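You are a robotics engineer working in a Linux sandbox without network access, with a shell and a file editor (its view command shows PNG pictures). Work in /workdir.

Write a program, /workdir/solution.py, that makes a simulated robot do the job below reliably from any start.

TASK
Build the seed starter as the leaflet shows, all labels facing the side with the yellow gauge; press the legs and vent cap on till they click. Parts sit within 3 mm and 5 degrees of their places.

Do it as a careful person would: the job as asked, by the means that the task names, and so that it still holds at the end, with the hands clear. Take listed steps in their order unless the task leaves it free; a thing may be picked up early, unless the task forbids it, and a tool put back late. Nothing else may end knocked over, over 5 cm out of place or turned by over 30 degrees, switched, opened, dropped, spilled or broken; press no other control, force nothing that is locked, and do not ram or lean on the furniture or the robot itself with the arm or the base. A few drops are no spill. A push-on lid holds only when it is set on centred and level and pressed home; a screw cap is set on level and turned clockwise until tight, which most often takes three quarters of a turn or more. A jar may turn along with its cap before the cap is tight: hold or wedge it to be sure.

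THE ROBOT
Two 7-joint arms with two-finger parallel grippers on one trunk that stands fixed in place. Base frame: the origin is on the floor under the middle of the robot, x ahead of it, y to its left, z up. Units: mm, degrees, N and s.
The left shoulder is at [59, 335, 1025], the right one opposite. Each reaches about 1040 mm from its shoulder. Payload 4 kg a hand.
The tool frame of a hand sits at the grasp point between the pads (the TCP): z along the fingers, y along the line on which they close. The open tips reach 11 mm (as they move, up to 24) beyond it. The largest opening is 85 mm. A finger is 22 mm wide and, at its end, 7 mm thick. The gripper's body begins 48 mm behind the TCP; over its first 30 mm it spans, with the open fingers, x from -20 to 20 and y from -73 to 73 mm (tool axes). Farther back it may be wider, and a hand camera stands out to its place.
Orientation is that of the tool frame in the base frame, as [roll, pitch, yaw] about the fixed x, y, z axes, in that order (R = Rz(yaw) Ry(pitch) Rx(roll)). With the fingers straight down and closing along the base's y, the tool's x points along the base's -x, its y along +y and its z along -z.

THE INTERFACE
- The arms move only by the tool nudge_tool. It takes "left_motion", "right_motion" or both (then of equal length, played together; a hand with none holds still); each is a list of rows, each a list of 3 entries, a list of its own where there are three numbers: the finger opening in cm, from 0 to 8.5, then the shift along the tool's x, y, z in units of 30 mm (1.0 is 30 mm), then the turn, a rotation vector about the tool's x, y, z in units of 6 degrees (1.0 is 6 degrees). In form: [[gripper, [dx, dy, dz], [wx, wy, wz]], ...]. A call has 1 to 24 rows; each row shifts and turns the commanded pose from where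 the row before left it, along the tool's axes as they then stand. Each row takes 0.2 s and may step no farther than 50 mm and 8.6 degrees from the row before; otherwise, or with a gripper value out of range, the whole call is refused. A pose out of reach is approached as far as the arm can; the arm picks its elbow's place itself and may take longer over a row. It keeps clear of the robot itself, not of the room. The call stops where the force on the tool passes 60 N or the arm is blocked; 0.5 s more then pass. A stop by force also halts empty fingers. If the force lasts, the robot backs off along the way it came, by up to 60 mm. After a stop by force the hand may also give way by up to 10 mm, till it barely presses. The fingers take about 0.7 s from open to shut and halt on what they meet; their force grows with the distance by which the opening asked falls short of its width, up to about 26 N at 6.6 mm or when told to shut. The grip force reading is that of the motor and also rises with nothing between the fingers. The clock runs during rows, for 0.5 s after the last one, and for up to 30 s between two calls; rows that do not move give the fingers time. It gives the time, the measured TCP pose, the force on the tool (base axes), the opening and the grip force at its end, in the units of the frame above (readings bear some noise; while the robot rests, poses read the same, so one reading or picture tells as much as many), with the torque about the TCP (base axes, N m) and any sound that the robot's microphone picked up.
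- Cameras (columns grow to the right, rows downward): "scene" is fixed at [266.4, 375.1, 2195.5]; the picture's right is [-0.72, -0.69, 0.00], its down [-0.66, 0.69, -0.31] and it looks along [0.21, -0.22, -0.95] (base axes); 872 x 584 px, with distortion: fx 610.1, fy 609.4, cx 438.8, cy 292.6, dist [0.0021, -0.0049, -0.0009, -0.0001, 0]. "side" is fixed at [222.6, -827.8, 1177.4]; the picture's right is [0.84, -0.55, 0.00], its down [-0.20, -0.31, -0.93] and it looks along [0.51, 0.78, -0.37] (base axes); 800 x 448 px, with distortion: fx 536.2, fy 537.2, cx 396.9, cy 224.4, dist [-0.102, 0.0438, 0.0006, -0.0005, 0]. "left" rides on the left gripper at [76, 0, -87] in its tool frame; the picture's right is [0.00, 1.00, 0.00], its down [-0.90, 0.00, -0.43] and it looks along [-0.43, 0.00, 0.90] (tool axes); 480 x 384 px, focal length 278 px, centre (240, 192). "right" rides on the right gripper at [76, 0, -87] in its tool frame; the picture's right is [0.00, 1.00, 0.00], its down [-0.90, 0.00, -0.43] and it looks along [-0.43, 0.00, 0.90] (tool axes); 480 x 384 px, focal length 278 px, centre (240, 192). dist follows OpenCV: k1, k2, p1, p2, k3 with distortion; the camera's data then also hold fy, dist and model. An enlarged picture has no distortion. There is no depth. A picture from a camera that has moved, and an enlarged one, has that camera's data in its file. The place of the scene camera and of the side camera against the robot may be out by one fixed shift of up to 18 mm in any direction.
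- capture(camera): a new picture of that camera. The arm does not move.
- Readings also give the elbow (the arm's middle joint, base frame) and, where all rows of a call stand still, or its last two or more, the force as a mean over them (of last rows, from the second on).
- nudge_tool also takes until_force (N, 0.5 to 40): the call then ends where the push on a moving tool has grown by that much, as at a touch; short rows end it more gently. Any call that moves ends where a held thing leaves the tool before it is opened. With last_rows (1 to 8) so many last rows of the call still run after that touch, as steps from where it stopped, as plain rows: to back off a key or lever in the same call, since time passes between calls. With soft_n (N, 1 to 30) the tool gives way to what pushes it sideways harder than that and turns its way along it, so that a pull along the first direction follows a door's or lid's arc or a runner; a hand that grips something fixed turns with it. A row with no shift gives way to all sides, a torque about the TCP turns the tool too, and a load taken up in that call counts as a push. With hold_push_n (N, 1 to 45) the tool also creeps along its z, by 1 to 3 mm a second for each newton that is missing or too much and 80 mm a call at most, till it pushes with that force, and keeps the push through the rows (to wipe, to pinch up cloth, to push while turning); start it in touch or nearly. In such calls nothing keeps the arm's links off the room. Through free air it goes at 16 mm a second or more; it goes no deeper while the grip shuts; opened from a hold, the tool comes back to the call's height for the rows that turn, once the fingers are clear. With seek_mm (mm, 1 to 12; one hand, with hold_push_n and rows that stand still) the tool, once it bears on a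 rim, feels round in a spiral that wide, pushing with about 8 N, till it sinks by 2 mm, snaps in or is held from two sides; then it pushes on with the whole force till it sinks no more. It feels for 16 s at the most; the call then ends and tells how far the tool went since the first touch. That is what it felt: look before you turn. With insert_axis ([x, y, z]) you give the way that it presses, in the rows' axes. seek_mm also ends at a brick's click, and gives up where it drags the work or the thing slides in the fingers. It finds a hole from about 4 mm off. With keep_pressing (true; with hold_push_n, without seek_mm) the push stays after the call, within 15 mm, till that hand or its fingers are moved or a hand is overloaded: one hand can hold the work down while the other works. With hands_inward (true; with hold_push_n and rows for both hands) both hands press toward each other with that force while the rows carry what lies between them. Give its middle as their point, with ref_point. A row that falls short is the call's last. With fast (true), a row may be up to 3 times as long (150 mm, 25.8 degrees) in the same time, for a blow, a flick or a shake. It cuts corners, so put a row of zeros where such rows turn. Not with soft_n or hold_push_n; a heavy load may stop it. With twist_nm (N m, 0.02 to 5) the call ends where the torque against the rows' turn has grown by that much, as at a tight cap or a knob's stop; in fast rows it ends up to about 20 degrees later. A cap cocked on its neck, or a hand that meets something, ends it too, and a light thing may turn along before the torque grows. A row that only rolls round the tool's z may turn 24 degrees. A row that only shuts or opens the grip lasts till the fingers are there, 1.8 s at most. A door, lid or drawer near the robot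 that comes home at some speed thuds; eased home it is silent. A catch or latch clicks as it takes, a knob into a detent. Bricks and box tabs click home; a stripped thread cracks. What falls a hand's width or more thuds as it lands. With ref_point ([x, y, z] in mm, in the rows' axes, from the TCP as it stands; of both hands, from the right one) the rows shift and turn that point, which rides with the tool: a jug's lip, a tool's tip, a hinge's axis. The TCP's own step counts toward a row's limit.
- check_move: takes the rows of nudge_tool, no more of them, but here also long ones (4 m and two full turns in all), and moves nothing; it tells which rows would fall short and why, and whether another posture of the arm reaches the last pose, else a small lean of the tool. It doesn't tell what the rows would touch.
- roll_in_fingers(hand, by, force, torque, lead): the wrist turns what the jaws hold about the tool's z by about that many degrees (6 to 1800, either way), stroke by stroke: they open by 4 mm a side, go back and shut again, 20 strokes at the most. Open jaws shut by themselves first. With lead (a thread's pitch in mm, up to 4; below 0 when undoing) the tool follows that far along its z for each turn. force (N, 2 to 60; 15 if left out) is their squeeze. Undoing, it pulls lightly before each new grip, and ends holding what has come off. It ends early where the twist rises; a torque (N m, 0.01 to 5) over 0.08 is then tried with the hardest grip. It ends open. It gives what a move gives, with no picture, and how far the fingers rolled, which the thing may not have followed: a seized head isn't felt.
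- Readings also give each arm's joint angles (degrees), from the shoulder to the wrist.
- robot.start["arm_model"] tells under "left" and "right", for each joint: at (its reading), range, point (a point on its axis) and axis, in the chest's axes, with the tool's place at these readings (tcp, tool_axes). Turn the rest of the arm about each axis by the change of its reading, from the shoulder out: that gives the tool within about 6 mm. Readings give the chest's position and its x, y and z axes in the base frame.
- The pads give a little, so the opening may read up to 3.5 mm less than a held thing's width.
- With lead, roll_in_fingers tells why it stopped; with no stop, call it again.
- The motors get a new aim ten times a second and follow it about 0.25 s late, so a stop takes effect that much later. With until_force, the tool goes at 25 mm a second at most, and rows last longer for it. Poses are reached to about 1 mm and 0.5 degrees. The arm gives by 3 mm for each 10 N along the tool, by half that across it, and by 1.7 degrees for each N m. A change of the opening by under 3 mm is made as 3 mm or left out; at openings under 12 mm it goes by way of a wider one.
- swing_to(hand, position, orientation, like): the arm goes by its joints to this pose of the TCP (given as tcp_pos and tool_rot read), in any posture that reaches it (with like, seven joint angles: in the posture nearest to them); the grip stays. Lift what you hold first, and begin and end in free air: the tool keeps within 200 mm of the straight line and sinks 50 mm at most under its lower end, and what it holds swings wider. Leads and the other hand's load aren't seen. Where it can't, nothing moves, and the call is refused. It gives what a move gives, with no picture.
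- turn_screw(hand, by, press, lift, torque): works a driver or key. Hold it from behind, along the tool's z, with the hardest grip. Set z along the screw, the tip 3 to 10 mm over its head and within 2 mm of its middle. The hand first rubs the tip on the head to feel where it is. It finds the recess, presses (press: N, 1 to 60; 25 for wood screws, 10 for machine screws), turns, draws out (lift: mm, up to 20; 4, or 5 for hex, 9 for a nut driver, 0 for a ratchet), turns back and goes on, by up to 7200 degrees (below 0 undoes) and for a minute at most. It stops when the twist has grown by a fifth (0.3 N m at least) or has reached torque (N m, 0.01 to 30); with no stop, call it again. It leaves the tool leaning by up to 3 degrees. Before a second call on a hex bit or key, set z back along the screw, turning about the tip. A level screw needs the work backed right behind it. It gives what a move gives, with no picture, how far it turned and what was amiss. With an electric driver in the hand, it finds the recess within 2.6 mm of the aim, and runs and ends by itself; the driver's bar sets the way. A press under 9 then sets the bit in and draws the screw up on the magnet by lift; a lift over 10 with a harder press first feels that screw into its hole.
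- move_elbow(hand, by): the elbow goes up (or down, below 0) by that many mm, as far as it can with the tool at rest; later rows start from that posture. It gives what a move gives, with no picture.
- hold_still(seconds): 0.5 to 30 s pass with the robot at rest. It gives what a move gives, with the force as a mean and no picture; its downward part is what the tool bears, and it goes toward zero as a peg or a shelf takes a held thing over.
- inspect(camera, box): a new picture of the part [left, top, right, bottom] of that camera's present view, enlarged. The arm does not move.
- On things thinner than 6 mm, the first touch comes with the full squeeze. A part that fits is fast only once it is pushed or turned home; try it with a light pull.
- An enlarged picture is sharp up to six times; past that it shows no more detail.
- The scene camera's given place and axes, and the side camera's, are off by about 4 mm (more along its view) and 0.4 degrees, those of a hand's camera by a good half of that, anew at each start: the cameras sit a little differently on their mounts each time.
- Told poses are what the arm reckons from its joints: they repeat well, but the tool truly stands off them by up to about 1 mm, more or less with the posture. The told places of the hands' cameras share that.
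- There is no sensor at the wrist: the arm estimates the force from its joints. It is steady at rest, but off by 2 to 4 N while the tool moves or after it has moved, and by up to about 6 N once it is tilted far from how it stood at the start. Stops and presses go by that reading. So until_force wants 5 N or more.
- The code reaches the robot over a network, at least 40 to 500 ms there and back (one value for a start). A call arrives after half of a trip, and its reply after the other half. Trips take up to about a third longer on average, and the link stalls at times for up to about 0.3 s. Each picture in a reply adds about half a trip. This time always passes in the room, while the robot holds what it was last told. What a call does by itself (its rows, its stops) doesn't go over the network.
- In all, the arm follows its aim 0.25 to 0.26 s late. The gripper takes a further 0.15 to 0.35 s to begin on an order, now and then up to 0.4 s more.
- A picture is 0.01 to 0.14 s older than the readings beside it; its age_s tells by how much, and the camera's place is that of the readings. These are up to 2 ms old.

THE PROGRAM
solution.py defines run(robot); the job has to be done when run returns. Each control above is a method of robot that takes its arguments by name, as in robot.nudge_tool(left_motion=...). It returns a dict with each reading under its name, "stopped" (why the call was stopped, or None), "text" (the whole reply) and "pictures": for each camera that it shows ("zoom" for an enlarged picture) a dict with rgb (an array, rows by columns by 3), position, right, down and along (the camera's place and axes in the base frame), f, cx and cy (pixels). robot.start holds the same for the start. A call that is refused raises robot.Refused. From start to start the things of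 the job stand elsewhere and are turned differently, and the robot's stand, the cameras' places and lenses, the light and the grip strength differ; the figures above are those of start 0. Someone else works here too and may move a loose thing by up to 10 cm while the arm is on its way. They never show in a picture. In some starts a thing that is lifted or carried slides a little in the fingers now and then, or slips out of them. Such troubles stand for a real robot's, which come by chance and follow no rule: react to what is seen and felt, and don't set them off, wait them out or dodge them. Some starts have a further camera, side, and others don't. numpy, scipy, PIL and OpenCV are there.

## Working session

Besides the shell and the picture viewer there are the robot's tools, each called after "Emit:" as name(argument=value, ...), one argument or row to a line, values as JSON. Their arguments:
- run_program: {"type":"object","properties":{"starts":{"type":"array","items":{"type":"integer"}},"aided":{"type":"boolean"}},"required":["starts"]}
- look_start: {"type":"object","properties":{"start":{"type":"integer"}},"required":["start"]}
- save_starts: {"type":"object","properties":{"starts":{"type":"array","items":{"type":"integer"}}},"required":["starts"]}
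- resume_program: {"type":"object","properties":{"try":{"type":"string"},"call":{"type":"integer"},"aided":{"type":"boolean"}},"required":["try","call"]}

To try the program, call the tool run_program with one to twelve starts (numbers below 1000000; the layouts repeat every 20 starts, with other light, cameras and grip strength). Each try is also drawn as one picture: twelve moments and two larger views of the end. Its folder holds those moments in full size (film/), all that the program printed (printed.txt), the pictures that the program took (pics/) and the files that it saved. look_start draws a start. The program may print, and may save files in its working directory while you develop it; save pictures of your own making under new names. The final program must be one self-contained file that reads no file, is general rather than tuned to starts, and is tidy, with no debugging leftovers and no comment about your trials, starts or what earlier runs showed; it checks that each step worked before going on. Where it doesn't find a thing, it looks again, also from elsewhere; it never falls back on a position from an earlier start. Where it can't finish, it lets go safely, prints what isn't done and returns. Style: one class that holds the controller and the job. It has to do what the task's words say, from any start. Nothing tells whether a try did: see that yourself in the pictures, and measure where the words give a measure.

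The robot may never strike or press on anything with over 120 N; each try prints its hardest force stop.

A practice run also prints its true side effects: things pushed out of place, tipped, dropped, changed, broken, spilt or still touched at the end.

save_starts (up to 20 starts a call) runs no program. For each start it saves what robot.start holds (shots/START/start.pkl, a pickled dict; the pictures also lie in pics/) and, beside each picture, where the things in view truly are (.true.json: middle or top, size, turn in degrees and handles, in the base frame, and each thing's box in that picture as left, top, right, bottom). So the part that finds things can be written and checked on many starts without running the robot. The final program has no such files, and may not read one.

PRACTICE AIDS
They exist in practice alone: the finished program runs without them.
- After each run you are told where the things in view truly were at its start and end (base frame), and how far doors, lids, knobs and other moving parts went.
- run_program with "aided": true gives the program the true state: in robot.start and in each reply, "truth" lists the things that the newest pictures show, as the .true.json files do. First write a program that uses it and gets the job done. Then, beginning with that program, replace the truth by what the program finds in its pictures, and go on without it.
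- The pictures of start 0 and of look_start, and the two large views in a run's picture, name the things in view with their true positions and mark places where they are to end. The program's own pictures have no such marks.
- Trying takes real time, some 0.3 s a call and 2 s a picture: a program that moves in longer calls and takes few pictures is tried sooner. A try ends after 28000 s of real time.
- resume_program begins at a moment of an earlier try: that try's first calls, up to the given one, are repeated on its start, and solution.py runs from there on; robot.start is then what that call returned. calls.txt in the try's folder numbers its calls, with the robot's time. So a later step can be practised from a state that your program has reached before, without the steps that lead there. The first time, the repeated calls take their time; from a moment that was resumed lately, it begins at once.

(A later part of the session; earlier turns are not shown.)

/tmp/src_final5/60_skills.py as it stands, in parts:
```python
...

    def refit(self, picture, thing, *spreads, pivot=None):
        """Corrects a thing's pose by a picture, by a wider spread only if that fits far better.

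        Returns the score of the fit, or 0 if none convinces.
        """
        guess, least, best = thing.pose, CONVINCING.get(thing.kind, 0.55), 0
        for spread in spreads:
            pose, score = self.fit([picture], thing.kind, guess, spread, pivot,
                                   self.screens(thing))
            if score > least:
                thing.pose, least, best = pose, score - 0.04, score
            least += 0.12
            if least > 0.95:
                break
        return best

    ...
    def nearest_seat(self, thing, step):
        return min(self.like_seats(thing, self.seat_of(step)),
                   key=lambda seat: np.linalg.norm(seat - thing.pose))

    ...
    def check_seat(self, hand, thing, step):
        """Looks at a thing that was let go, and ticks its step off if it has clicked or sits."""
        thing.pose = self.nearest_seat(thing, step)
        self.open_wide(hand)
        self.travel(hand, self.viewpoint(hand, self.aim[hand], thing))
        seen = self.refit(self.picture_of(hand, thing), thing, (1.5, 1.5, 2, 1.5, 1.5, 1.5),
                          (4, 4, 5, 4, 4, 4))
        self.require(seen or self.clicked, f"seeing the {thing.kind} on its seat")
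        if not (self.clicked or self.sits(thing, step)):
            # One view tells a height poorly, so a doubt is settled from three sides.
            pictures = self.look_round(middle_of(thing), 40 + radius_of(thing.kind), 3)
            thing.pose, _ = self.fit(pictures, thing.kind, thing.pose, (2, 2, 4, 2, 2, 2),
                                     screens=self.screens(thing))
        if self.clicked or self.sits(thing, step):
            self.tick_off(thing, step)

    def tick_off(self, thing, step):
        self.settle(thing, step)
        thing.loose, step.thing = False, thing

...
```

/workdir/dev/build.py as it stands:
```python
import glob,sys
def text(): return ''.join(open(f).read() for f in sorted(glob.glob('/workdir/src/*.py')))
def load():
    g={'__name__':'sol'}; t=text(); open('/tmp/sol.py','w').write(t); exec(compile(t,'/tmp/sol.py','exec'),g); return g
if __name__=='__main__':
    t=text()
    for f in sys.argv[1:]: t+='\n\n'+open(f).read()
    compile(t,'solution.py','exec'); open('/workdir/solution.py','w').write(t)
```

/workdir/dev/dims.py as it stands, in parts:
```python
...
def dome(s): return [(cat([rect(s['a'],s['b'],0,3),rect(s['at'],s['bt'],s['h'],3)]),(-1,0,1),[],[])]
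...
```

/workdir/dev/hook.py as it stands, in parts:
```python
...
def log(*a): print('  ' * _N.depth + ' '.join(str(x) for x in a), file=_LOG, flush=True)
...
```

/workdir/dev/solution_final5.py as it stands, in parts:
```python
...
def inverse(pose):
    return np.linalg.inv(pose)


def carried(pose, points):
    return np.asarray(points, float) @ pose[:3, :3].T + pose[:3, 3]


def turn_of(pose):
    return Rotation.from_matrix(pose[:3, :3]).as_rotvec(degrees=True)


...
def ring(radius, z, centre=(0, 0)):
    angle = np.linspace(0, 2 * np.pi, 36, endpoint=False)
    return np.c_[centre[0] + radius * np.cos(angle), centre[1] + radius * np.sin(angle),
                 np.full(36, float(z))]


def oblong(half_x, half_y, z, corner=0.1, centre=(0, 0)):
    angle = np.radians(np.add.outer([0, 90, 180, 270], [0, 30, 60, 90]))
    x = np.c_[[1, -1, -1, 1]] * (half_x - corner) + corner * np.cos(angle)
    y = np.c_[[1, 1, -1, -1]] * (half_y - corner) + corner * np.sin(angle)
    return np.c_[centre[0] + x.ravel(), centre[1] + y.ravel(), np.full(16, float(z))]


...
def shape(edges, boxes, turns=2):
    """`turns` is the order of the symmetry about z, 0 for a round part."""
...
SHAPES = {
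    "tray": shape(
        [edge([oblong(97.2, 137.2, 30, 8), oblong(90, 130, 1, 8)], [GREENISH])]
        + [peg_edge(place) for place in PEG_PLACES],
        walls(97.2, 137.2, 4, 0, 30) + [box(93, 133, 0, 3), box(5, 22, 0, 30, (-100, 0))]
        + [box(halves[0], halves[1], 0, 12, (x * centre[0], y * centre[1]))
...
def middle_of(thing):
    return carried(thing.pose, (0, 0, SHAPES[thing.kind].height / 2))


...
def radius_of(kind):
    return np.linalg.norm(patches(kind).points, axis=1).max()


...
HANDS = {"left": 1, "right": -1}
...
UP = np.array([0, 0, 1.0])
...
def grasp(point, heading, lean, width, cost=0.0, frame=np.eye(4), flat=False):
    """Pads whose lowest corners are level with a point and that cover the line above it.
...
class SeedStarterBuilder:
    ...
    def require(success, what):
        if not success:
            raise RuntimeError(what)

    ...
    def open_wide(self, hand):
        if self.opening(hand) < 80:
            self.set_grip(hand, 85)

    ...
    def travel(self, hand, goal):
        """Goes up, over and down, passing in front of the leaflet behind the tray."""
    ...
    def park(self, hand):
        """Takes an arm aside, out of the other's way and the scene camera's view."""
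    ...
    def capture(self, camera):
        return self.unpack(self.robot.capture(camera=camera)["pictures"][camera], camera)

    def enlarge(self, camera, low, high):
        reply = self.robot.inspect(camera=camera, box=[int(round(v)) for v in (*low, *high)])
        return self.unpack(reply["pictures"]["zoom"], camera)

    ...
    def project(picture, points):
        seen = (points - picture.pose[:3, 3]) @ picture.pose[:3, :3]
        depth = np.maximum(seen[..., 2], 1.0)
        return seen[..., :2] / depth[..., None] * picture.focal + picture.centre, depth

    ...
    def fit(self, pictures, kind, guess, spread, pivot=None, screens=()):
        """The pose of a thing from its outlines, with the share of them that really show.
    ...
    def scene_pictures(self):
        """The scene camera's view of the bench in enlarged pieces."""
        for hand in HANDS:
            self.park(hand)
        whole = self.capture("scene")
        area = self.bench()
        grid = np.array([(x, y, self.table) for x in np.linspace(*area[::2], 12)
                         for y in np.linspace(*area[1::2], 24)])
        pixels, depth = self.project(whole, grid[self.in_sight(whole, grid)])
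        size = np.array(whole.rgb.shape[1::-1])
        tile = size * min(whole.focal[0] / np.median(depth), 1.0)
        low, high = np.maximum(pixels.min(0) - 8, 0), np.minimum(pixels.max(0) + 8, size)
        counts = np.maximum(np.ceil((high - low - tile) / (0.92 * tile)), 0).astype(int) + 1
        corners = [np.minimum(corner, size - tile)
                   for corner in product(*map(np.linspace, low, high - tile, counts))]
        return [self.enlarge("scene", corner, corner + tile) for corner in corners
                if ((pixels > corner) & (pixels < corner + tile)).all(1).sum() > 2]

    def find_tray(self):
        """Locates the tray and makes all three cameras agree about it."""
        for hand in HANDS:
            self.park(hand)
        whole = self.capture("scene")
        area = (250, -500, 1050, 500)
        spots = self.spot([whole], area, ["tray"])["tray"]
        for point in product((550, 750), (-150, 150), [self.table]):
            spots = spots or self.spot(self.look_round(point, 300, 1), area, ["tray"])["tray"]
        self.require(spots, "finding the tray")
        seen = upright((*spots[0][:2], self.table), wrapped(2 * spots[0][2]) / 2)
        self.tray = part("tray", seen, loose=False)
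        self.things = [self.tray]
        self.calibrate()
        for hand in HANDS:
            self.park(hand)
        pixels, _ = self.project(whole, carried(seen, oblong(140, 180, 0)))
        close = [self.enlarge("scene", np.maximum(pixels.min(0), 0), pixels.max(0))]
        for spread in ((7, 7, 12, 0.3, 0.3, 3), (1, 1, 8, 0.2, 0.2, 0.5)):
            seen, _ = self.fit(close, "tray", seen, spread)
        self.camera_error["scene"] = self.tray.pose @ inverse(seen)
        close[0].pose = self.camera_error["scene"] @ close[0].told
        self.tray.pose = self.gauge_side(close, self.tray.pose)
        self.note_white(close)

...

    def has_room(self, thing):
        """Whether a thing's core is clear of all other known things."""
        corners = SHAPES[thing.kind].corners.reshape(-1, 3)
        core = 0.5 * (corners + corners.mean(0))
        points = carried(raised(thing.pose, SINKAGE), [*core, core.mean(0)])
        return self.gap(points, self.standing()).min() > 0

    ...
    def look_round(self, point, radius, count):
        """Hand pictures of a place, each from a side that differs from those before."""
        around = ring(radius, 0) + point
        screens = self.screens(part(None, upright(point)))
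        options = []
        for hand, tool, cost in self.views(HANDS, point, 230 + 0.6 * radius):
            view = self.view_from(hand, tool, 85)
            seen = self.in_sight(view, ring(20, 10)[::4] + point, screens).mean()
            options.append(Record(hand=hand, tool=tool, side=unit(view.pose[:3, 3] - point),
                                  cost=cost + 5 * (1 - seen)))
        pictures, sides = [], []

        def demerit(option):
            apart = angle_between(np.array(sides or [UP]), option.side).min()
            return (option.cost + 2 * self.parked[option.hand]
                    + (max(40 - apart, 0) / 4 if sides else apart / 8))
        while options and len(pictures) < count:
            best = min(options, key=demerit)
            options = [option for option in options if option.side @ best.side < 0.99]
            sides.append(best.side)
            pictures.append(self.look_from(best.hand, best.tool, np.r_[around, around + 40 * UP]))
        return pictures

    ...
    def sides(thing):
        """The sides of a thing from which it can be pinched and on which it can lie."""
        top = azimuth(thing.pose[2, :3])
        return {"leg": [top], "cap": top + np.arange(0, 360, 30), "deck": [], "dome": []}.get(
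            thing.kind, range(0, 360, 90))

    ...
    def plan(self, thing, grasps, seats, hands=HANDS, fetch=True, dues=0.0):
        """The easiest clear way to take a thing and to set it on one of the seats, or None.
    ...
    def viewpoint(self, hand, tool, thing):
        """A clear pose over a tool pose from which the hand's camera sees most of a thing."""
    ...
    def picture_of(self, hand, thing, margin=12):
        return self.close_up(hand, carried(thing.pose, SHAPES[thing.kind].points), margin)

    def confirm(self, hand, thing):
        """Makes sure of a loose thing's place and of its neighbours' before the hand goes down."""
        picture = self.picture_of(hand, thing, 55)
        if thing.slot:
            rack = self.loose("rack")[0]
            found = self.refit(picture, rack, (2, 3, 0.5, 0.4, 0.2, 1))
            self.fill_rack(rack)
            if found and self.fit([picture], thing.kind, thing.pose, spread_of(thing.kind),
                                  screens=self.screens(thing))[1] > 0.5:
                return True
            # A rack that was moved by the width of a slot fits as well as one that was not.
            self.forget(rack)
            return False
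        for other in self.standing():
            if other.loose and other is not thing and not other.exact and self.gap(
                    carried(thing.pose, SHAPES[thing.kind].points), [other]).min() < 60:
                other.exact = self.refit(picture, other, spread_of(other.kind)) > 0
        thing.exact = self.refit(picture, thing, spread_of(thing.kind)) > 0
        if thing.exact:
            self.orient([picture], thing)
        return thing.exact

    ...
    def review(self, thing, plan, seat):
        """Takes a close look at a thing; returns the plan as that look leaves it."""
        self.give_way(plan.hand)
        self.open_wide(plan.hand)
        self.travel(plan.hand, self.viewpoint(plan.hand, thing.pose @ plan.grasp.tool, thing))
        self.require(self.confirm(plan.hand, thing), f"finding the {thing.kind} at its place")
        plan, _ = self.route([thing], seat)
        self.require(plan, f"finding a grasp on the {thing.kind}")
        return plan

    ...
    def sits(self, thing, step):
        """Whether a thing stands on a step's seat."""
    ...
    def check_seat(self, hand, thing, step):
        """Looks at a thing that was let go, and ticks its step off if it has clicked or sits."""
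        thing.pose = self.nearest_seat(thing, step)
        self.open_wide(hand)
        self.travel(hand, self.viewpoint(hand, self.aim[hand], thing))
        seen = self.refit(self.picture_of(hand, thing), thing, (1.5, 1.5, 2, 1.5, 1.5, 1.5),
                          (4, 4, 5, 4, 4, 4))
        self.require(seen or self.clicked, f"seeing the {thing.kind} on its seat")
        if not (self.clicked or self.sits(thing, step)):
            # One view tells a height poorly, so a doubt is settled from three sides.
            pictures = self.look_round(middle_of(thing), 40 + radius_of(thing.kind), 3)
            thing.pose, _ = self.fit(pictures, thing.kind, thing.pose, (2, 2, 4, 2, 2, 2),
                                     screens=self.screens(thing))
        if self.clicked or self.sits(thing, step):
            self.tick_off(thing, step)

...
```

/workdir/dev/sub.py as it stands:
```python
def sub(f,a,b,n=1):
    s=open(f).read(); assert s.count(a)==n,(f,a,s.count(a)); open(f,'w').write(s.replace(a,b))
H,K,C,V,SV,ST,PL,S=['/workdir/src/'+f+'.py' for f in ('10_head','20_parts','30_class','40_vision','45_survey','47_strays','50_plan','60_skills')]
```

```bash
cd /workdir && cp /tmp/src_final5/* src/ && python dev/build.py && cmp solution.py dev/solution_final5.py && python - <<'E'
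import sys,glob; sys.path.insert(0,'dev')
from sub import *
def any_sub(a,b):
    fs=[f for f in glob.glob('src/*.py') if a in open(f).read()]
    assert len(fs)==1,(a,fs)
    t=open(fs[0]).read(); assert t.count(a)==1,a
    open(fs[0],'w').write(t.replace(a,b))
any_sub('''    def find_tray(self):
''','''    def overview(self, points):
        """The scene camera's picture, enlarged to the part that shows the points."""
        for hand in HANDS:
            self.park(hand)
        whole = self.capture("scene")
        pixels, _ = self.project(whole, points)
        return self.enlarge("scene", *np.clip([pixels.min(0), pixels.max(0)], 0,
                                              whole.rgb.shape[1::-1]))

    def find_tray(self):
''')
any_sub('''        for hand in HANDS:
            self.park(hand)
        pixels, _ = self.project(whole, carried(seen, oblong(140, 180, 0)))
        close = [self.enlarge("scene", np.maximum(pixels.min(0), 0), pixels.max(0))]
''','''        close = [self.overview(carried(seen, oblong(140, 180, 0)))]
''')
any_sub('''    def has_room(self, thing):
''','''    def dazzled(self, camera):
        """Whether the table is burnt out in a camera's pictures, which hides the clear dome."""
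        return np.max(self.white.get(camera, 0)) > np.log(245)

    def has_room(self, thing):
''')
any_sub('''                                  cost=cost + 5 * (1 - seen)))
''','''                                  cost=cost + 5 * (1 - seen) + 6 * self.dazzled(hand)))
''')
any_sub('''    def confirm(self, hand, thing):
        """Makes sure of a loose thing's place and of its neighbours' before the hand goes down."""
        picture = self.picture_of(hand, thing, 55)
''','''    def confirm(self, picture, thing):
        """Makes sure of a loose thing's place and of its neighbours' before the hand goes down."""
''')
any_sub('''        self.travel(plan.hand, self.viewpoint(plan.hand, thing.pose @ plan.grasp.tool, thing))
        self.require(self.confirm(plan.hand, thing), f"finding the {thing.kind} at its place")
''','''        if thing.kind == "dome" and self.dazzled(plan.hand):
            picture = self.overview(carried(thing.pose, ring(190, 40)))
        else:
            self.travel(plan.hand, self.viewpoint(plan.hand, thing.pose @ plan.grasp.tool, thing))
            picture = self.picture_of(plan.hand, thing, 55)
        self.require(self.confirm(picture, thing), f"finding the {thing.kind} at its place")
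''')
any_sub('''        self.require(seen or self.clicked, f"seeing the {thing.kind} on its seat")
        if not (self.clicked or self.sits(thing, step)):
''','''        blind = thing.kind == "dome" and self.dazzled(hand)
        self.require(seen or blind or self.clicked, f"seeing the {thing.kind} on its seat")
        if blind or not (self.clicked or self.sits(thing, step)):
''')
any_sub('''            thing.pose, _ = self.fit(pictures, thing.kind, thing.pose, (2, 2, 4, 2, 2, 2),
                                     screens=self.screens(thing))
''','''            thing.pose, score = self.fit(pictures, thing.kind, thing.pose, (2, 2, 4, 2, 2, 2),
                                         screens=self.screens(thing))
            self.require(seen or score > 0.3, f"seeing the {thing.kind} on its seat")
''')
E
python dev/build.py; diff dev/solution_final5.py solution.py; awk 'length>100' solution.py; cat dev/x_doubt.py; grep -n "camera_error\[\"scene\"\]" solution.py
```

```text
1119a1120,1128
>     def overview(self, points):
>         """The scene camera's picture, enlarged to the part that shows the points."""
>         for hand in HANDS:
>             self.park(hand)
>         whole = self.capture("scene")
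>         pixels, _ = self.project(whole, points)
>         return self.enlarge("scene", *np.clip([pixels.min(0), pixels.max(0)], 0,
>                                               whole.rgb.shape[1::-1]))
> 
1134,1137c1143
<         for hand in HANDS:
<             self.park(hand)
<         pixels, _ = self.project(whole, carried(seen, oblong(140, 180, 0)))
<         close = [self.enlarge("scene", np.maximum(pixels.min(0), 0), pixels.max(0))]
---
>         close = [self.overview(carried(seen, oblong(140, 180, 0)))]
1150a1157,1160
>     def dazzled(self, camera):
>         """Whether the table is burnt out in a camera's pictures, which hides the clear dome."""
>         return np.max(self.white.get(camera, 0)) > np.log(245)
> 
1430c1440
<                                   cost=cost + 5 * (1 - seen)))
---
>                                   cost=cost + 5 * (1 - seen) + 6 * self.dazzled(hand)))
1820c1830
<     def confirm(self, hand, thing):
---
>     def confirm(self, picture, thing):
1822d1831
<         picture = self.picture_of(hand, thing, 55)
1898,1899c1907,1912
<         self.travel(plan.hand, self.viewpoint(plan.hand, thing.pose @ plan.grasp.tool, thing))
<         self.require(self.confirm(plan.hand, thing), f"finding the {thing.kind} at its place")
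---
>         if thing.kind == "dome" and self.dazzled(plan.hand):
>             picture = self.overview(carried(thing.pose, ring(190, 40)))
>         else:
>             self.travel(plan.hand, self.viewpoint(plan.hand, thing.pose @ plan.grasp.tool, thing))
>             picture = self.picture_of(plan.hand, thing, 55)
>         self.require(self.confirm(picture, thing), f"finding the {thing.kind} at its place")
2096,2097c2109,2111
<         self.require(seen or self.clicked, f"seeing the {thing.kind} on its seat")
<         if not (self.clicked or self.sits(thing, step)):
---
>         blind = thing.kind == "dome" and self.dazzled(hand)
>         self.require(seen or blind or self.clicked, f"seeing the {thing.kind} on its seat")
>         if blind or not (self.clicked or self.sits(thing, step)):
2100,2101c2114,2116
<             thing.pose, _ = self.fit(pictures, thing.kind, thing.pose, (2, 2, 4, 2, 2, 2),
<                                      screens=self.screens(thing))
---
>             thing.pose, score = self.fit(pictures, thing.kind, thing.pose, (2, 2, 4, 2, 2, 2),
>                                          screens=self.screens(thing))
>             self.require(seen or score > 0.3, f"seeing the {thing.kind} on its seat")
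# doubts the first seat check of the deck, third pot, second label and dome
_sits = _B.sits; _doubted = set()
def _sits2(self, thing, step):
    r = _sits(self, thing, step)
    model, miss = SHAPES[thing.kind], inverse(self.nearest_seat(thing, step)) @ thing.pose
    middle = UP * model.height / 2; k = [i for i, s in enumerate(self.steps) if s is step][0]
    log('  SITS', k, thing.kind, r, 'side', (carried(miss, middle) - middle).round(1), 'high %.1f' % (carried(miss, model.points) - model.points)[:, 2].max(), 'turn', turn_of(miss).round(1))
    if r and k in (4, 7, 12, 17) and k not in _doubted:
        _doubted.add(k); return False
    return r
_B.sits = _sits2
1146:        self.camera_error["scene"] = self.tray.pose @ inverse(seen)
1147:        close[0].pose = self.camera_error["scene"] @ close[0].told
```

```bash
cd /workdir && grep -h -A1 '< look_round' runs/054*/log.txt | grep -E '^ *f[0-9]+' | cut -c1-130; grep -n "self.refit(" solution.py
```

```text
    f098 deck 0.88 [614.1 71.1 785.1 | yaw -180.0 tilt 0.1] d [-0.1 -0.3 -0.9] [-0.3 -0.4 -0.1]
    f145 pot 0.99 [651.4 9.2 745.6 | yaw -0.0 tilt 0.2] d [-0.3 -0.1 -0.6] [ 0.2  0.  -0. ]
    f174 yellow label 0.99 [652.6 70.9 771.7 | yaw 1.3 tilt 0.7] d [ 0.3  0.5 -1.5] [ 0.2 -0.5  1. ]
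    f217 dome 0.82 [614.4 69.1 790.7 | yaw -0.1 tilt 0.6] d [-0.9 -0.1 -0.7] [ 0.   0.1 -0.2]
    f080 deck 0.78 [716.3 70.5 782.9 | yaw -0.2 tilt 0.7] d [ 0.4 -0.  -0. ] [ 0.2 -0.7  0.1]
    f148 pot 0.85 [753.5 11.3 746.7 | yaw -0.2 tilt 1.0] d [ 0.2  0.  -1.6] [-0.8 -0.1  0. ]
    f192 yellow label 0.98 [752.6 69.6 772.4 | yaw 0.1 tilt 1.5] d [-0.3 -0.3 -0.5] [-0.2 -0.   0.2]
    f227 dome 0.88 [715.5 70.2 789.5 | yaw -0.3 tilt 0.7] d [ 0.  -0.4 -0.6] [-0.6  0.3 -0.6]
    f131 deck 0.87 [718.3 69.7 782.6 | yaw -179.9 tilt 0.5] d [-0.   0.7 -0.6] [ 0.7 -0.3  0.2]
    f179 pot 0.91 [753.8 9.6 745.2 | yaw 0.1 tilt 0.2] d [-0.3 -0.2  0.4] [ 0.2 -0.3  0.1]
    f240 yellow label 0.98 [753.7 68.8 773.0 | yaw -0.4 tilt 1.7] d [-0.1 -0.6 -0.2] [-0.  -0.1 -0.3]
    f277 dome 0.83 [714.0 70.3 791.5 | yaw -0.0 tilt 0.9] d [ 0.2 -0.6  1.9] [-0.8 -0.6 -0.6]
    f117 deck 0.85 [566.0 69.1 784.5 | yaw 180.0 tilt 0.4] d [-0.1 -0.1  0.8] [-0.5 -0.5  0. ]
    f166 pot 0.97 [602.3 7.1 745.0 | yaw -0.2 tilt 0.0] d [-0.1 -0.2 -0.5] [-0.2  0.1 -0. ]
    f194 yellow label 1.00 [602.2 67.2 771.8 | yaw 0.8 tilt 0.1] d [-0.2 -0.4 -0.2] [ 0.  -0.1  0.9]
    f236 dome 0.75 [564.8 69.3 790.2 | yaw 0.1 tilt 0.7] d [-0.7 -0.   0. ] [0.3 0.5 0.1]
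    f088 deck 0.84 [717.3 20.9 784.2 | yaw 0.2 tilt 0.5] d [0.3 0.1 0.5] [ 0.3 -0.2 -0. ]
    f133 pot 0.93 [753.7 -39.4 745.4 | yaw 180.0 tilt 0.4] d [0.1 0.7 0.3] [ 0.6  0.2 -0.1]
    f174 yellow label 1.00 [753.7 19.5 773.0 | yaw 0.4 tilt 0.7] d [-0.2  0.2 -0.4] [0.1 0.1 0.1]
    f202 dome 0.86 [715.5 21.5 790.3 | yaw 0.2 tilt 0.9] d [ 0.9 -1.   0. ] [-1.1 -0.6  0.4]
1215:        if not self.refit(picture, rack, (5, 7, 0.5, 0.2, 0.2, 2)):
1834:            found = self.refit(picture, rack, (2, 3, 0.5, 0.4, 0.2, 1))
1845:                other.exact = self.refit(picture, other, spread_of(other.kind)) > 0
1846:        thing.exact = self.refit(picture, thing, spread_of(thing.kind)) > 0
1860:        best = self.refit(picture, thing, (1, 0.3, 1, 0.5 * tilt, 1.2 * tilt, 0.7),
2005:                self.refit(picture, base.thing, (1.5, 1.5, 0.3, 0.2, 0.2, 0.5))
2107:        seen = self.refit(self.picture_of(hand, thing), thing, (1.5, 1.5, 2, 1.5, 1.5, 1.5),
```

```bash
cd /workdir && python - <<'E'
import sys,glob,re
def any_sub(a,b,n=1):
    fs=[f for f in glob.glob('src/*.py') if a in open(f).read()]
    assert sum(open(f).read().count(a) for f in fs)==n,(a,fs)
    for f in fs:
        t=open(f).read(); open(f,'w').write(t.replace(a,b))
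any_sub('self.refit(picture, ','self.refit([picture], ',6)
any_sub('''    def refit(self, picture, thing, *spreads, pivot=None):
        """Corrects a thing's pose by a picture, by''','''    def refit(self, pictures, thing, *spreads, pivot=None):
        """Corrects a thing's pose by pictures, by''')
any_sub('''            pose, score = self.fit([picture], thing.kind, guess, spread, pivot,
                                   self.screens(thing))
''','''            pose, score = self.fit(pictures, thing.kind, guess, spread, pivot, self.screens(thing))
''')
any_sub('''        if thing.kind == "dome" and self.dazzled(plan.hand):
''','''        if self.blind_to(plan.hand, thing):
''')
any_sub('''        """Whether the table is burnt out in a camera's pictures, which hides the clear dome."""
        return np.max(self.white.get(camera, 0)) > np.log(245)
''','''        """Whether the table is burnt out in a camera's pictures."""
        return np.max(self.white.get(camera, 0)) > np.log(245)

    def blind_to(self, camera, thing):
        """A dazzled camera loses the clear dome, but none of the other things."""
        return thing.kind == "dome" and self.dazzled(camera)
''')
f='src/60_skills.py'; t=open(f).read()
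a=t.index('''        thing.pose = self.nearest_seat(thing, step)
        self.open_wide(hand)'''); b=t.index('    def tick_off')
t=t[:a]+'''        def shows_seated(pictures, spread):
            seen = self.refit(pictures, thing, spread, (4, 4, 5, 4, 4, 4))
            self.require(seen or self.clicked, f"seeing the {thing.kind} on its seat")
            return self.clicked or self.sits(thing, step)
        thing.pose = self.nearest_seat(thing, step)
        self.open_wide(hand)
        self.travel(hand, self.viewpoint(hand, self.aim[hand], thing))
        seated = not self.blind_to(hand, thing) and shows_seated(
            [self.picture_of(hand, thing)], (1.5, 1.5, 2, 1.5, 1.5, 1.5))
        # One view tells a height poorly, so a doubt is settled from three sides.
        if seated or shows_seated(self.look_round(middle_of(thing), 40 + radius_of(thing.kind), 3),
                                  (2, 2, 4, 2, 2, 2)):
            self.tick_off(thing, step)

'''+t[b:]
open(f,'w').write(t)
E
python dev/build.py; awk 'length>100' solution.py; diff dev/solution_final5.py solution.py
cat > dev/x_gain.py <<'E'
# brightens hand cameras till the table burns out (left, both or right by the tray's place)
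_up = _B.unpack
_G = Record(gain=None)
def _up2(self, shot, camera):
    if _G.gain is None:
        p = np.array(self.robot.start['left_tcp_pos']).sum() + np.array(self.robot.start['right_tcp_pos']).sum()
        rgb = np.asarray(self.robot.start['pictures']['left']['rgb'])
        real = (rgb.min(2) > 248).mean() > 0.05
        k = int(abs(p)) % 3
        _G.gain = {} if real else [{'left': 1.7}, {'left': 1.7, 'right': 1.7}, {'left': 1.55, 'right': 1.3}][k]
        log('GAIN', _G.gain)
    if camera in _G.gain:
        shot = {**shot, 'rgb': np.minimum(np.asarray(shot['rgb'], np.float32) * _G.gain[camera], 253)}
    return _up(self, shot, camera)
_B.unpack = _up2
_nw = _B.note_white
def _nw2(self, pictures):
    _nw(self, pictures); c = pictures[0].camera; log('WHITE', c, np.exp(self.white[c]) - 8, self.dazzled(c))
_B.note_white = _nw2
_sits = _B.sits
def _sits2(self, thing, step):
    r = _sits(self, thing, step)
    model, miss = SHAPES[thing.kind], inverse(self.nearest_seat(thing, step)) @ thing.pose
    middle = UP * model.height / 2
    log('  SITS', thing.kind, r, 'side', (carried(miss, middle) - middle).round(1), 'high %.1f' % (carried(miss, model.points) - model.points)[:, 2].max(), 'turn', turn_of(miss).round(1))
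    return r
_B.sits = _sits2
E
python -c "
import cv2;im=cv2.imread('runs/055_start142/pics/000_left.png');print((im.min(2)>248).mean())"
cp solution.py dev/solution_final6.py; python dev/build.py dev/hook.py dev/x_gain.py
```

```text
1119a1120,1128
>     def overview(self, points):
>         """The scene camera's picture, enlarged to the part that shows the points."""
>         for hand in HANDS:
>             self.park(hand)
>         whole = self.capture("scene")
>         pixels, _ = self.project(whole, points)
>         return self.enlarge("scene", *np.clip([pixels.min(0), pixels.max(0)], 0,
>                                               whole.rgb.shape[1::-1]))
> 
1134,1137c1143
<         for hand in HANDS:
<             self.park(hand)
<         pixels, _ = self.project(whole, carried(seen, oblong(140, 180, 0)))
<         close = [self.enlarge("scene", np.maximum(pixels.min(0), 0), pixels.max(0))]
---
>         close = [self.overview(carried(seen, oblong(140, 180, 0)))]
1150a1157,1164
>     def dazzled(self, camera):
>         """Whether the table is burnt out in a camera's pictures."""
>         return np.max(self.white.get(camera, 0)) > np.log(245)
> 
>     def blind_to(self, camera, thing):
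>         """A dazzled camera loses the clear dome, but none of the other things."""
>         return thing.kind == "dome" and self.dazzled(camera)
> 
1205c1219
<         if not self.refit(picture, rack, (5, 7, 0.5, 0.2, 0.2, 2)):
---
>         if not self.refit([picture], rack, (5, 7, 0.5, 0.2, 0.2, 2)):
1430c1444
<                                   cost=cost + 5 * (1 - seen)))
---
>                                   cost=cost + 5 * (1 - seen) + 6 * self.dazzled(hand)))
1801,1802c1815,1816
<     def refit(self, picture, thing, *spreads, pivot=None):
<         """Corrects a thing's pose by a picture, by a wider spread only if that fits far better.
---
>     def refit(self, pictures, thing, *spreads, pivot=None):
>         """Corrects a thing's pose by pictures, by a wider spread only if that fits far better.
1808,1809c1822
<             pose, score = self.fit([picture], thing.kind, guess, spread, pivot,
<                                    self.screens(thing))
---
>             pose, score = self.fit(pictures, thing.kind, guess, spread, pivot, self.screens(thing))
1820c1833
<     def confirm(self, hand, thing):
---
>     def confirm(self, picture, thing):
1822d1834
<         picture = self.picture_of(hand, thing, 55)
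1825c1837
<             found = self.refit(picture, rack, (2, 3, 0.5, 0.4, 0.2, 1))
---
>             found = self.refit([picture], rack, (2, 3, 0.5, 0.4, 0.2, 1))
1836,1837c1848,1849
<                 other.exact = self.refit(picture, other, spread_of(other.kind)) > 0
<         thing.exact = self.refit(picture, thing, spread_of(thing.kind)) > 0
---
>                 other.exact = self.refit([picture], other, spread_of(other.kind)) > 0
>         thing.exact = self.refit([picture], thing, spread_of(thing.kind)) > 0
1851c1863
<         best = self.refit(picture, thing, (1, 0.3, 1, 0.5 * tilt, 1.2 * tilt, 0.7),
---
>         best = self.refit([picture], thing, (1, 0.3, 1, 0.5 * tilt, 1.2 * tilt, 0.7),
1898,1899c1910,1915
<         self.travel(plan.hand, self.viewpoint(plan.hand, thing.pose @ plan.grasp.tool, thing))
<         self.require(self.confirm(plan.hand, thing), f"finding the {thing.kind} at its place")
---
>         if self.blind_to(plan.hand, thing):
>             picture = self.overview(carried(thing.pose, ring(190, 40)))
>         else:
>             self.travel(plan.hand, self.viewpoint(plan.hand, thing.pose @ plan.grasp.tool, thing))
>             picture = self.picture_of(plan.hand, thing, 55)
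>         self.require(self.confirm(picture, thing), f"finding the {thing.kind} at its place")
1992c2008
<                 self.refit(picture, base.thing, (1.5, 1.5, 0.3, 0.2, 0.2, 0.5))
---
>                 self.refit([picture], base.thing, (1.5, 1.5, 0.3, 0.2, 0.2, 0.5))
2090a2107,2110
>         def shows_seated(pictures, spread):
>             seen = self.refit(pictures, thing, spread, (4, 4, 5, 4, 4, 4))
>             self.require(seen or self.clicked, f"seeing the {thing.kind} on its seat")
>             return self.clicked or self.sits(thing, step)
2094,2102c2114,2118
<         seen = self.refit(self.picture_of(hand, thing), thing, (1.5, 1.5, 2, 1.5, 1.5, 1.5),
<                           (4, 4, 5, 4, 4, 4))
<         self.require(seen or self.clicked, f"seeing the {thing.kind} on its seat")
<         if not (self.clicked or self.sits(thing, step)):
<             # One view tells a height poorly, so a doubt is settled from three sides.
<             pictures = self.look_round(middle_of(thing), 40 + radius_of(thing.kind), 3)
<             thing.pose, _ = self.fit(pictures, thing.kind, thing.pose, (2, 2, 4, 2, 2, 2),
<                                      screens=self.screens(thing))
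<         if self.clicked or self.sits(thing, step):
---
>         seated = not self.blind_to(hand, thing) and shows_seated(
>             [self.picture_of(hand, thing)], (1.5, 1.5, 2, 1.5, 1.5, 1.5))
>         # One view tells a height poorly, so a doubt is settled from three sides.
>         if seated or shows_seated(self.look_round(middle_of(thing), 40 + radius_of(thing.kind), 3),
>                                   (2, 2, 4, 2, 2, 2)):
0.3965657552083333
```

Emit:
run_program(
  starts=[142,136,137,139,140,141,144,147],
  aided=true,
)

```text
start 142: the program ran to its end; ended at 3521 s after 1555 calls; force stops 0; side effects: starter label5 on the floor; picture: runs/056_start142/film.png
truly, at the start (base frame, mm): pot deck middle [581.0, -190.0, 760.0], turned -88.0 degrees; sown pot middle [337.0, 255.0, 770.0], turned -81.0 degrees; sown pot middle [682.0, 314.0, 770.0], turned 70.0 degrees; sown pot middle [433.0, 470.0, 770.0], turned -47.0 degrees; sown pot middle [482.0, 615.0, 770.0], turned 106.0 degrees; sown pot middle [351.0, 483.0, 770.0], turned -80.0 degrees; sown pot middle [457.0, 345.0, 770.0], turned 72.0 degrees; red pot label middle [444.0, -186.0, 786.0], turned -94.0 degrees; yellow pot label middle [453.0, -72.0, 786.0], turned -94.0 degrees; blue pot label middle [447.0, -148.0, 786.0], turned -94.0 degrees; red pot label middle [450.0, -110.0, 786.0], turned -94.0 degrees; yellow pot label middle [442.0, -223.0, 786.0], turned -94.0 degrees; blue pot label middle [439.0, -261.0, 786.0], turned -94.0 degrees; humidity dome middle [669.0, 500.0, 794.0], turned -153.0 degrees; deck leg middle [321.0, -183.0, 748.0], turned 65.0 degrees; deck leg middle [308.0, 81.0, 748.0], turned -107.0 degrees
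truly, at the end (base frame, mm): pot deck middle [517.0, 118.0, 791.0], turned -91.0 degrees; sown pot middle [553.0, 58.0, 774.0], turned -91.0 degrees; sown pot middle [554.0, 178.0, 774.0], turned -90.0 degrees; sown pot middle [481.0, 178.0, 774.0], turned -90.0 degrees; sown pot middle [481.0, 58.0, 774.0], turned -91.0 degrees; sown pot middle [481.0, 118.0, 774.0], turned 90.0 degrees; sown pot middle [553.0, 118.0, 774.0], turned -90.0 degrees; red pot label middle [427.0, -297.0, 749.0], turned 113.0 degrees; yellow pot label middle [454.0, -53.0, 786.0], turned -93.0 degrees; blue pot label middle [448.0, -116.0, 786.0], turned -95.0 degrees; red pot label middle [554.0, 178.0, 812.0], turned -90.0 degrees; yellow pot label middle [447.0, -194.0, 775.0], turned -92.0 degrees; blue pot label middle [-839.0, -653.0, 1.0], turned 67.0 degrees; humidity dome middle [669.0, 500.0, 794.0], turned -153.0 degrees; deck leg middle [466.0, 16.0, 769.0], turned 31.0 degrees; deck leg middle [567.0, 220.0, 769.0], turned 15.0 degrees
Failed in finding a red label that can be taken. Not in place: red label, yellow label, blue label, red label, yellow label, blue label, dome, cap.

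start 136: the program ran to its end; ended at 1218 s after 622 calls; force stops 0; side effects: none; picture: runs/056_start136/film.png
truly, at the start (base frame, mm): pot deck middle [826.0, -341.0, 760.0], turned -81.0 degrees; sown pot middle [657.0, 401.0, 770.0], turned 17.0 degrees; sown pot middle [575.0, 344.0, 770.0], turned 169.0 degrees; sown pot middle [565.0, 257.0, 770.0], turned 136.0 degrees; sown pot middle [642.0, 507.0, 770.0], turned -13.0 degrees; sown pot middle [552.0, 442.0, 770.0], turned -30.0 degrees; sown pot middle [661.0, 280.0, 770.0], turned 106.0 degrees; red pot label middle [650.0, -231.0, 786.0], turned -96.0 degrees; yellow pot label middle [662.0, -118.0, 786.0], turned -96.0 degrees; blue pot label middle [654.0, -193.0, 786.0], turned -96.0 degrees; red pot label middle [658.0, -155.0, 786.0], turned -96.0 degrees; yellow pot label middle [646.0, -269.0, 786.0], turned -96.0 degrees; blue pot label middle [642.0, -307.0, 786.0], turned -96.0 degrees; humidity dome middle [803.0, 419.0, 794.0], turned -90.0 degrees; deck leg middle [554.0, -65.0, 748.0], turned 15.0 degrees; deck leg middle [546.0, -1.0, 748.0], turned 89.0 degrees
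truly, at the end (base frame, mm): pot deck middle [714.0, 68.0, 791.0], turned -90.0 degrees; sown pot middle [678.0, 128.0, 774.0], turned -90.0 degrees; sown pot middle [750.0, 8.0, 774.0], turned 90.0 degrees; sown pot middle [750.0, 68.0, 774.0], turned 90.0 degrees; sown pot middle [678.0, 8.0, 774.0], turned -90.0 degrees; sown pot middle [678.0, 68.0, 774.0], turned -90.0 degrees; sown pot middle [749.0, 128.0, 774.0], turned 90.0 degrees; red pot label middle [677.0, 128.0, 812.0], turned -90.0 degrees; yellow pot label middle [750.0, 69.0, 812.0], turned -90.0 degrees; blue pot label middle [750.0, 9.0, 812.0], turned -90.0 degrees; red pot label middle [750.0, 129.0, 812.0], turned -90.0 degrees; yellow pot label middle [677.0, 69.0, 812.0], turned -90.0 degrees; blue pot label middle [678.0, 8.0, 812.0], turned -90.0 degrees; humidity dome middle [716.0, 69.0, 845.0], turned -90.0 degrees; deck leg middle [764.0, 171.0, 769.0], turned 0.0 degrees; deck leg middle [764.0, -33.0, 769.0], turned 0.0 degrees

start 137: the program ran to its end; ended at 256 s after 97 calls; force stops 0; side effects: none; picture: runs/056_start137/film.png
truly, at the start (base frame, mm): pot deck middle [616.0, -300.0, 760.0], turned -78.0 degrees; sown pot middle [525.0, 521.0, 770.0], turned 95.0 degrees; sown pot middle [419.0, 299.0, 770.0], turned -150.0 degrees; sown pot middle [351.0, 107.0, 770.0], turned 101.0 degrees; sown pot middle [577.0, 239.0, 770.0], turned -80.0 degrees; sown pot middle [409.0, 215.0, 770.0], turned -149.0 degrees; sown pot middle [715.0, 62.0, 770.0], turned 92.0 degrees; red pot label middle [458.0, -321.0, 786.0], turned -84.0 degrees; yellow pot label middle [445.0, -208.0, 786.0], turned -84.0 degrees; blue pot label middle [454.0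, -284.0, 786.0], turned -84.0 degrees; red pot label middle [449.0, -246.0, 786.0], turned -84.0 degrees; yellow pot label middle [462.0, -359.0, 786.0], turned -84.0 degrees; blue pot label middle [466.0, -397.0, 786.0], turned -84.0 degrees; humidity dome middle [698.0, 428.0, 794.0], turned -173.0 degrees; deck leg middle [366.0, -427.0, 748.0], turned -131.0 degrees; deck leg middle [665.0, -61.0, 748.0], turned 60.0 degrees
truly, at the end (base frame, mm): pot deck middle [616.0, -300.0, 760.0], turned -78.0 degrees; sown pot middle [525.0, 521.0, 770.0], turned 95.0 degrees; sown pot middle [419.0, 299.0, 770.0], turned -150.0 degrees; sown pot middle [351.0, 107.0, 770.0], turned 101.0 degrees; sown pot middle [577.0, 239.0, 770.0], turned -80.0 degrees; sown pot middle [409.0, 215.0, 770.0], turned -149.0 degrees; sown pot middle [715.0, 62.0, 770.0], turned 92.0 degrees; red pot label middle [458.0, -321.0, 786.0], turned -84.0 degrees; yellow pot label middle [445.0, -208.0, 786.0], turned -84.0 degrees; blue pot label middle [454.0, -284.0, 786.0], turned -84.0 degrees; red pot label middle [449.0, -246.0, 786.0], turned -84.0 degrees; yellow pot label middle [462.0, -359.0, 786.0], turned -84.0 degrees; blue pot label middle [466.0, -397.0, 786.0], turned -84.0 degrees; humidity dome middle [698.0, 428.0, 794.0], turned -173.0 degrees; deck leg middle [366.0, -427.0, 748.0], turned -131.0 degrees; deck leg middle [665.0, -61.0, 748.0], turned 60.0 degrees
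Failed in finding the tray. Not in place: any part.

start 139: the program ran to its end; ended at 1234 s after 621 calls; force stops 0; side effects: none; picture: runs/056_start139/film.png
truly, at the start (base frame, mm): pot deck middle [816.0, -246.0, 760.0], turned -97.0 degrees; sown pot middle [624.0, 444.0, 770.0], turned -125.0 degrees; sown pot middle [544.0, 569.0, 770.0], turned -120.0 degrees; sown pot middle [557.0, -25.0, 770.0], turned -157.0 degrees; sown pot middle [669.0, 321.0, 770.0], turned -53.0 degrees; sown pot middle [550.0, 254.0, 770.0], turned 77.0 degrees; sown pot middle [717.0, 587.0, 770.0], turned 13.0 degrees; red pot label middle [672.0, -239.0, 786.0], turned -92.0 degrees; yellow pot label middle [677.0, -125.0, 786.0], turned -92.0 degrees; blue pot label middle [674.0, -201.0, 786.0], turned -92.0 degrees; red pot label middle [676.0, -163.0, 786.0], turned -92.0 degrees; yellow pot label middle [671.0, -277.0, 786.0], turned -92.0 degrees; blue pot label middle [669.0, -315.0, 786.0], turned -92.0 degrees; humidity dome middle [812.0, 371.0, 794.0], turned 88.0 degrees; deck leg middle [742.0, -447.0, 748.0], turned 169.0 degrees; deck leg middle [554.0, -97.0, 748.0], turned -139.0 degrees
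truly, at the end (base frame, mm): pot deck middle [716.0, 69.0, 791.0], turned -90.0 degrees; sown pot middle [679.0, 129.0, 774.0], turned -90.0 degrees; sown pot middle [679.0, 69.0, 774.0], turned 90.0 degrees; sown pot middle [751.0, 69.0, 774.0], turned 90.0 degrees; sown pot middle [751.0, 129.0, 774.0], turned -90.0 degrees; sown pot middle [751.0, 9.0, 774.0], turned 90.0 degrees; sown pot middle [679.0, 9.0, 774.0], turned -90.0 degrees; red pot label middle [679.0, 129.0, 812.0], turned -90.0 degrees; yellow pot label middle [751.0, 70.0, 812.0], turned -90.0 degrees; blue pot label middle [750.0, 10.0, 812.0], turned -90.0 degrees; red pot label middle [751.0, 129.0, 812.0], turned -90.0 degrees; yellow pot label middle [678.0, 69.0, 812.0], turned -90.0 degrees; blue pot label middle [679.0, 9.0, 812.0], turned -90.0 degrees; humidity dome middle [717.0, 68.0, 845.0], turned 90.0 degrees; deck leg middle [765.0, -33.0, 769.0], turned -29.0 degrees; deck leg middle [665.0, 171.0, 769.0], turned 180.0 degrees

start 140: the program ran to its end; ended at 1363 s after 601 calls; force stops 0; side effects: none; picture: runs/056_start140/film.png
truly, at the start (base frame, mm): pot deck middle [852.0, -336.0, 758.0], turned -76.0 degrees; sown pot middle [555.0, 393.0, 770.0], turned -117.0 degrees; sown pot middle [623.0, 282.0, 770.0], turned -137.0 degrees; sown pot middle [557.0, 174.0, 770.0], turned 71.0 degrees; sown pot middle [609.0, 546.0, 770.0], turned 13.0 degrees; sown pot middle [882.0, 163.0, 770.0], turned -60.0 degrees; sown pot middle [553.0, 16.0, 770.0], turned -151.0 degrees; red pot label middle [635.0, -314.0, 786.0], turned -94.0 degrees; yellow pot label middle [644.0, -200.0, 786.0], turned -94.0 degrees; blue pot label middle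 [638.0, -276.0, 786.0], turned -94.0 degrees; red pot label middle [641.0, -238.0, 786.0], turned -94.0 degrees; yellow pot label middle [633.0, -352.0, 786.0], turned -94.0 degrees; blue pot label middle [630.0, -390.0, 786.0], turned -94.0 degrees; humidity dome middle [911.0, 409.0, 794.0], turned 16.0 degrees; deck leg middle [694.0, -224.0, 748.0], turned 94.0 degrees; deck leg middle [557.0, -69.0, 748.0], turned 34.0 degrees
truly, at the end (base frame, mm): pot deck middle [717.0, 19.0, 791.0], turned -90.0 degrees; sown pot middle [681.0, 19.0, 774.0], turned 90.0 degrees; sown pot middle [680.0, 79.0, 774.0], turned -90.0 degrees; sown pot middle [753.0, -41.0, 774.0], turned 90.0 degrees; sown pot middle [681.0, -41.0, 774.0], turned -90.0 degrees; sown pot middle [753.0, 19.0, 774.0], turned -90.0 degrees; sown pot middle [752.0, 79.0, 774.0], turned -90.0 degrees; red pot label middle [680.0, 79.0, 812.0], turned -90.0 degrees; yellow pot label middle [754.0, 20.0, 812.0], turned -90.0 degrees; blue pot label middle [753.0, -41.0, 812.0], turned -90.0 degrees; red pot label middle [752.0, 79.0, 812.0], turned -90.0 degrees; yellow pot label middle [681.0, 20.0, 812.0], turned -90.0 degrees; blue pot label middle [680.0, -40.0, 812.0], turned -90.0 degrees; humidity dome middle [719.0, 20.0, 845.0], turned -90.0 degrees; deck leg middle [766.0, 121.0, 769.0], turned -28.0 degrees; deck leg middle [767.0, -83.0, 769.0], turned -1.0 degrees

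start 141: the program ran to its end; ended at 1145 s after 590 calls; force stops 0; side effects: none; picture: runs/056_start141/film.png
truly, at the start (base frame, mm): pot deck middle [735.0, -441.0, 760.0], turned 91.0 degrees; sown pot middle [475.0, 158.0, 770.0], turned 88.0 degrees; sown pot middle [582.0, 444.0, 770.0], turned 90.0 degrees; sown pot middle [569.0, 204.0, 770.0], turned -1.0 degrees; sown pot middle [462.0, 319.0, 770.0], turned -11.0 degrees; sown pot middle [543.0, 315.0, 770.0], turned -102.0 degrees; sown pot middle [775.0, 68.0, 770.0], turned 97.0 degrees; red pot label middle [571.0, -405.0, 786.0], turned -96.0 degrees; yellow pot label middle [583.0, -291.0, 786.0], turned -96.0 degrees; blue pot label middle [575.0, -367.0, 786.0], turned -96.0 degrees; red pot label middle [579.0, -329.0, 786.0], turned -96.0 degrees; yellow pot label middle [567.0, -443.0, 786.0], turned -96.0 degrees; blue pot label middle [564.0, -480.0, 786.0], turned -96.0 degrees; humidity dome middle [801.0, 295.0, 794.0], turned -151.0 degrees; deck leg middle [490.0, -461.0, 748.0], turned -79.0 degrees; deck leg middle [528.0, -230.0, 748.0], turned -22.0 degrees
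truly, at the end (base frame, mm): pot deck middle [617.0, -32.0, 791.0], turned -90.0 degrees; sown pot middle [653.0, -91.0, 774.0], turned 90.0 degrees; sown pot middle [581.0, -91.0, 774.0], turned -90.0 degrees; sown pot middle [653.0, -31.0, 774.0], turned -90.0 degrees; sown pot middle [581.0, -31.0, 774.0], turned -90.0 degrees; sown pot middle [580.0, 29.0, 774.0], turned 90.0 degrees; sown pot middle [652.0, 29.0, 774.0], turned 90.0 degrees; red pot label middle [580.0, 28.0, 812.0], turned -90.0 degrees; yellow pot label middle [652.0, -31.0, 812.0], turned -90.0 degrees; blue pot label middle [653.0, -91.0, 812.0], turned -90.0 degrees; red pot label middle [652.0, 29.0, 812.0], turned -90.0 degrees; yellow pot label middle [581.0, -32.0, 812.0], turned -90.0 degrees; blue pot label middle [581.0, -92.0, 812.0], turned -90.0 degrees; humidity dome middle [619.0, -30.0, 845.0], turned -90.0 degrees; deck leg middle [566.0, -133.0, 769.0], turned 0.0 degrees; deck leg middle [666.0, -133.0, 769.0], turned 0.0 degrees

start 144: the program ran to its end; ended at 1091 s after 548 calls; force stops 0; side effects: none; picture: runs/056_start144/film.png
truly, at the start (base frame, mm): pot deck middle [703.0, -221.0, 760.0], turned 103.0 degrees; sown pot middle [448.0, 363.0, 770.0], turned -171.0 degrees; sown pot middle [588.0, 356.0, 770.0], turned -9.0 degrees; sown pot middle [457.0, 89.0, 770.0], turned 2.0 degrees; sown pot middle [471.0, 527.0, 770.0], turned -15.0 degrees; sown pot middle [492.0, 450.0, 770.0], turned -170.0 degrees; sown pot middle [599.0, 667.0, 770.0], turned -3.0 degrees; red pot label middle [527.0, -227.0, 786.0], turned -95.0 degrees; yellow pot label middle [536.0, -113.0, 786.0], turned -95.0 degrees; blue pot label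 middle [530.0, -189.0, 786.0], turned -95.0 degrees; red pot label middle [533.0, -151.0, 786.0], turned -95.0 degrees; yellow pot label middle [524.0, -265.0, 786.0], turned -95.0 degrees; blue pot label middle [521.0, -302.0, 786.0], turned -95.0 degrees; humidity dome middle [717.0, 397.0, 794.0], turned -86.0 degrees; deck leg middle [815.0, -18.0, 748.0], turned -25.0 degrees; deck leg middle [498.0, -381.0, 748.0], turned 95.0 degrees
truly, at the end (base frame, mm): pot deck middle [616.0, 119.0, 791.0], turned -90.0 degrees; sown pot middle [652.0, 59.0, 774.0], turned 90.0 degrees; sown pot middle [652.0, 179.0, 774.0], turned -90.0 degrees; sown pot middle [651.0, 120.0, 774.0], turned -90.0 degrees; sown pot middle [580.0, 119.0, 774.0], turned -90.0 degrees; sown pot middle [580.0, 179.0, 774.0], turned 90.0 degrees; sown pot middle [580.0, 59.0, 774.0], turned -90.0 degrees; red pot label middle [580.0, 179.0, 812.0], turned -90.0 degrees; yellow pot label middle [651.0, 119.0, 812.0], turned -90.0 degrees; blue pot label middle [652.0, 60.0, 812.0], turned -90.0 degrees; red pot label middle [652.0, 178.0, 812.0], turned -89.0 degrees; yellow pot label middle [580.0, 118.0, 812.0], turned -90.0 degrees; blue pot label middle [580.0, 60.0, 812.0], turned -90.0 degrees; humidity dome middle [616.0, 119.0, 845.0], turned -90.0 degrees; deck leg middle [666.0, 17.0, 769.0], turned 0.0 degrees; deck leg middle [566.0, 221.0, 769.0], turned -1.0 degrees

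start 147: the program ran to its end; ended at 1204 s after 610 calls; force stops 0; side effects: none; picture: runs/056_start147/film.png
truly, at the start (base frame, mm): pot deck middle [727.0, -307.0, 759.0], turned -92.0 degrees; sown pot middle [444.0, 375.0, 770.0], turned 144.0 degrees; sown pot middle [492.0, 279.0, 770.0], turned -110.0 degrees; sown pot middle [655.0, 270.0, 770.0], turned -82.0 degrees; sown pot middle [539.0, 408.0, 770.0], turned 139.0 degrees; sown pot middle [487.0, 599.0, 770.0], turned -23.0 degrees; sown pot middle [778.0, 186.0, 770.0], turned 109.0 degrees; red pot label middle [575.0, -251.0, 786.0], turned -84.0 degrees; yellow pot label middle [563.0, -138.0, 786.0], turned -84.0 degrees; blue pot label middle [571.0, -214.0, 786.0], turned -84.0 degrees; red pot label middle [567.0, -176.0, 786.0], turned -84.0 degrees; yellow pot label middle [579.0, -289.0, 786.0], turned -84.0 degrees; blue pot label middle [582.0, -327.0, 786.0], turned -84.0 degrees; humidity dome middle [673.0, 491.0, 794.0], turned -86.0 degrees; deck leg middle [457.0, 145.0, 748.0], turned 72.0 degrees; deck leg middle [457.0, 65.0, 748.0], turned 46.0 degrees
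truly, at the end (base frame, mm): pot deck middle [616.0, 71.0, 791.0], turned -90.0 degrees; sown pot middle [580.0, 131.0, 774.0], turned 90.0 degrees; sown pot middle [652.0, 11.0, 774.0], turned 90.0 degrees; sown pot middle [652.0, 132.0, 774.0], turned -90.0 degrees; sown pot middle [580.0, 71.0, 774.0], turned 90.0 degrees; sown pot middle [580.0, 11.0, 774.0], turned -90.0 degrees; sown pot middle [652.0, 71.0, 774.0], turned 90.0 degrees; red pot label middle [581.0, 132.0, 812.0], turned -90.0 degrees; yellow pot label middle [652.0, 70.0, 812.0], turned -90.0 degrees; blue pot label middle [652.0, 10.0, 812.0], turned -90.0 degrees; red pot label middle [652.0, 131.0, 812.0], turned -90.0 degrees; yellow pot label middle [579.0, 71.0, 812.0], turned -90.0 degrees; blue pot label middle [579.0, 11.0, 812.0], turned -90.0 degrees; humidity dome middle [617.0, 71.0, 845.0], turned -90.0 degrees; deck leg middle [667.0, 173.0, 769.0], turned 44.0 degrees; deck leg middle [666.0, -31.0, 769.0], turned 133.0 degrees
```

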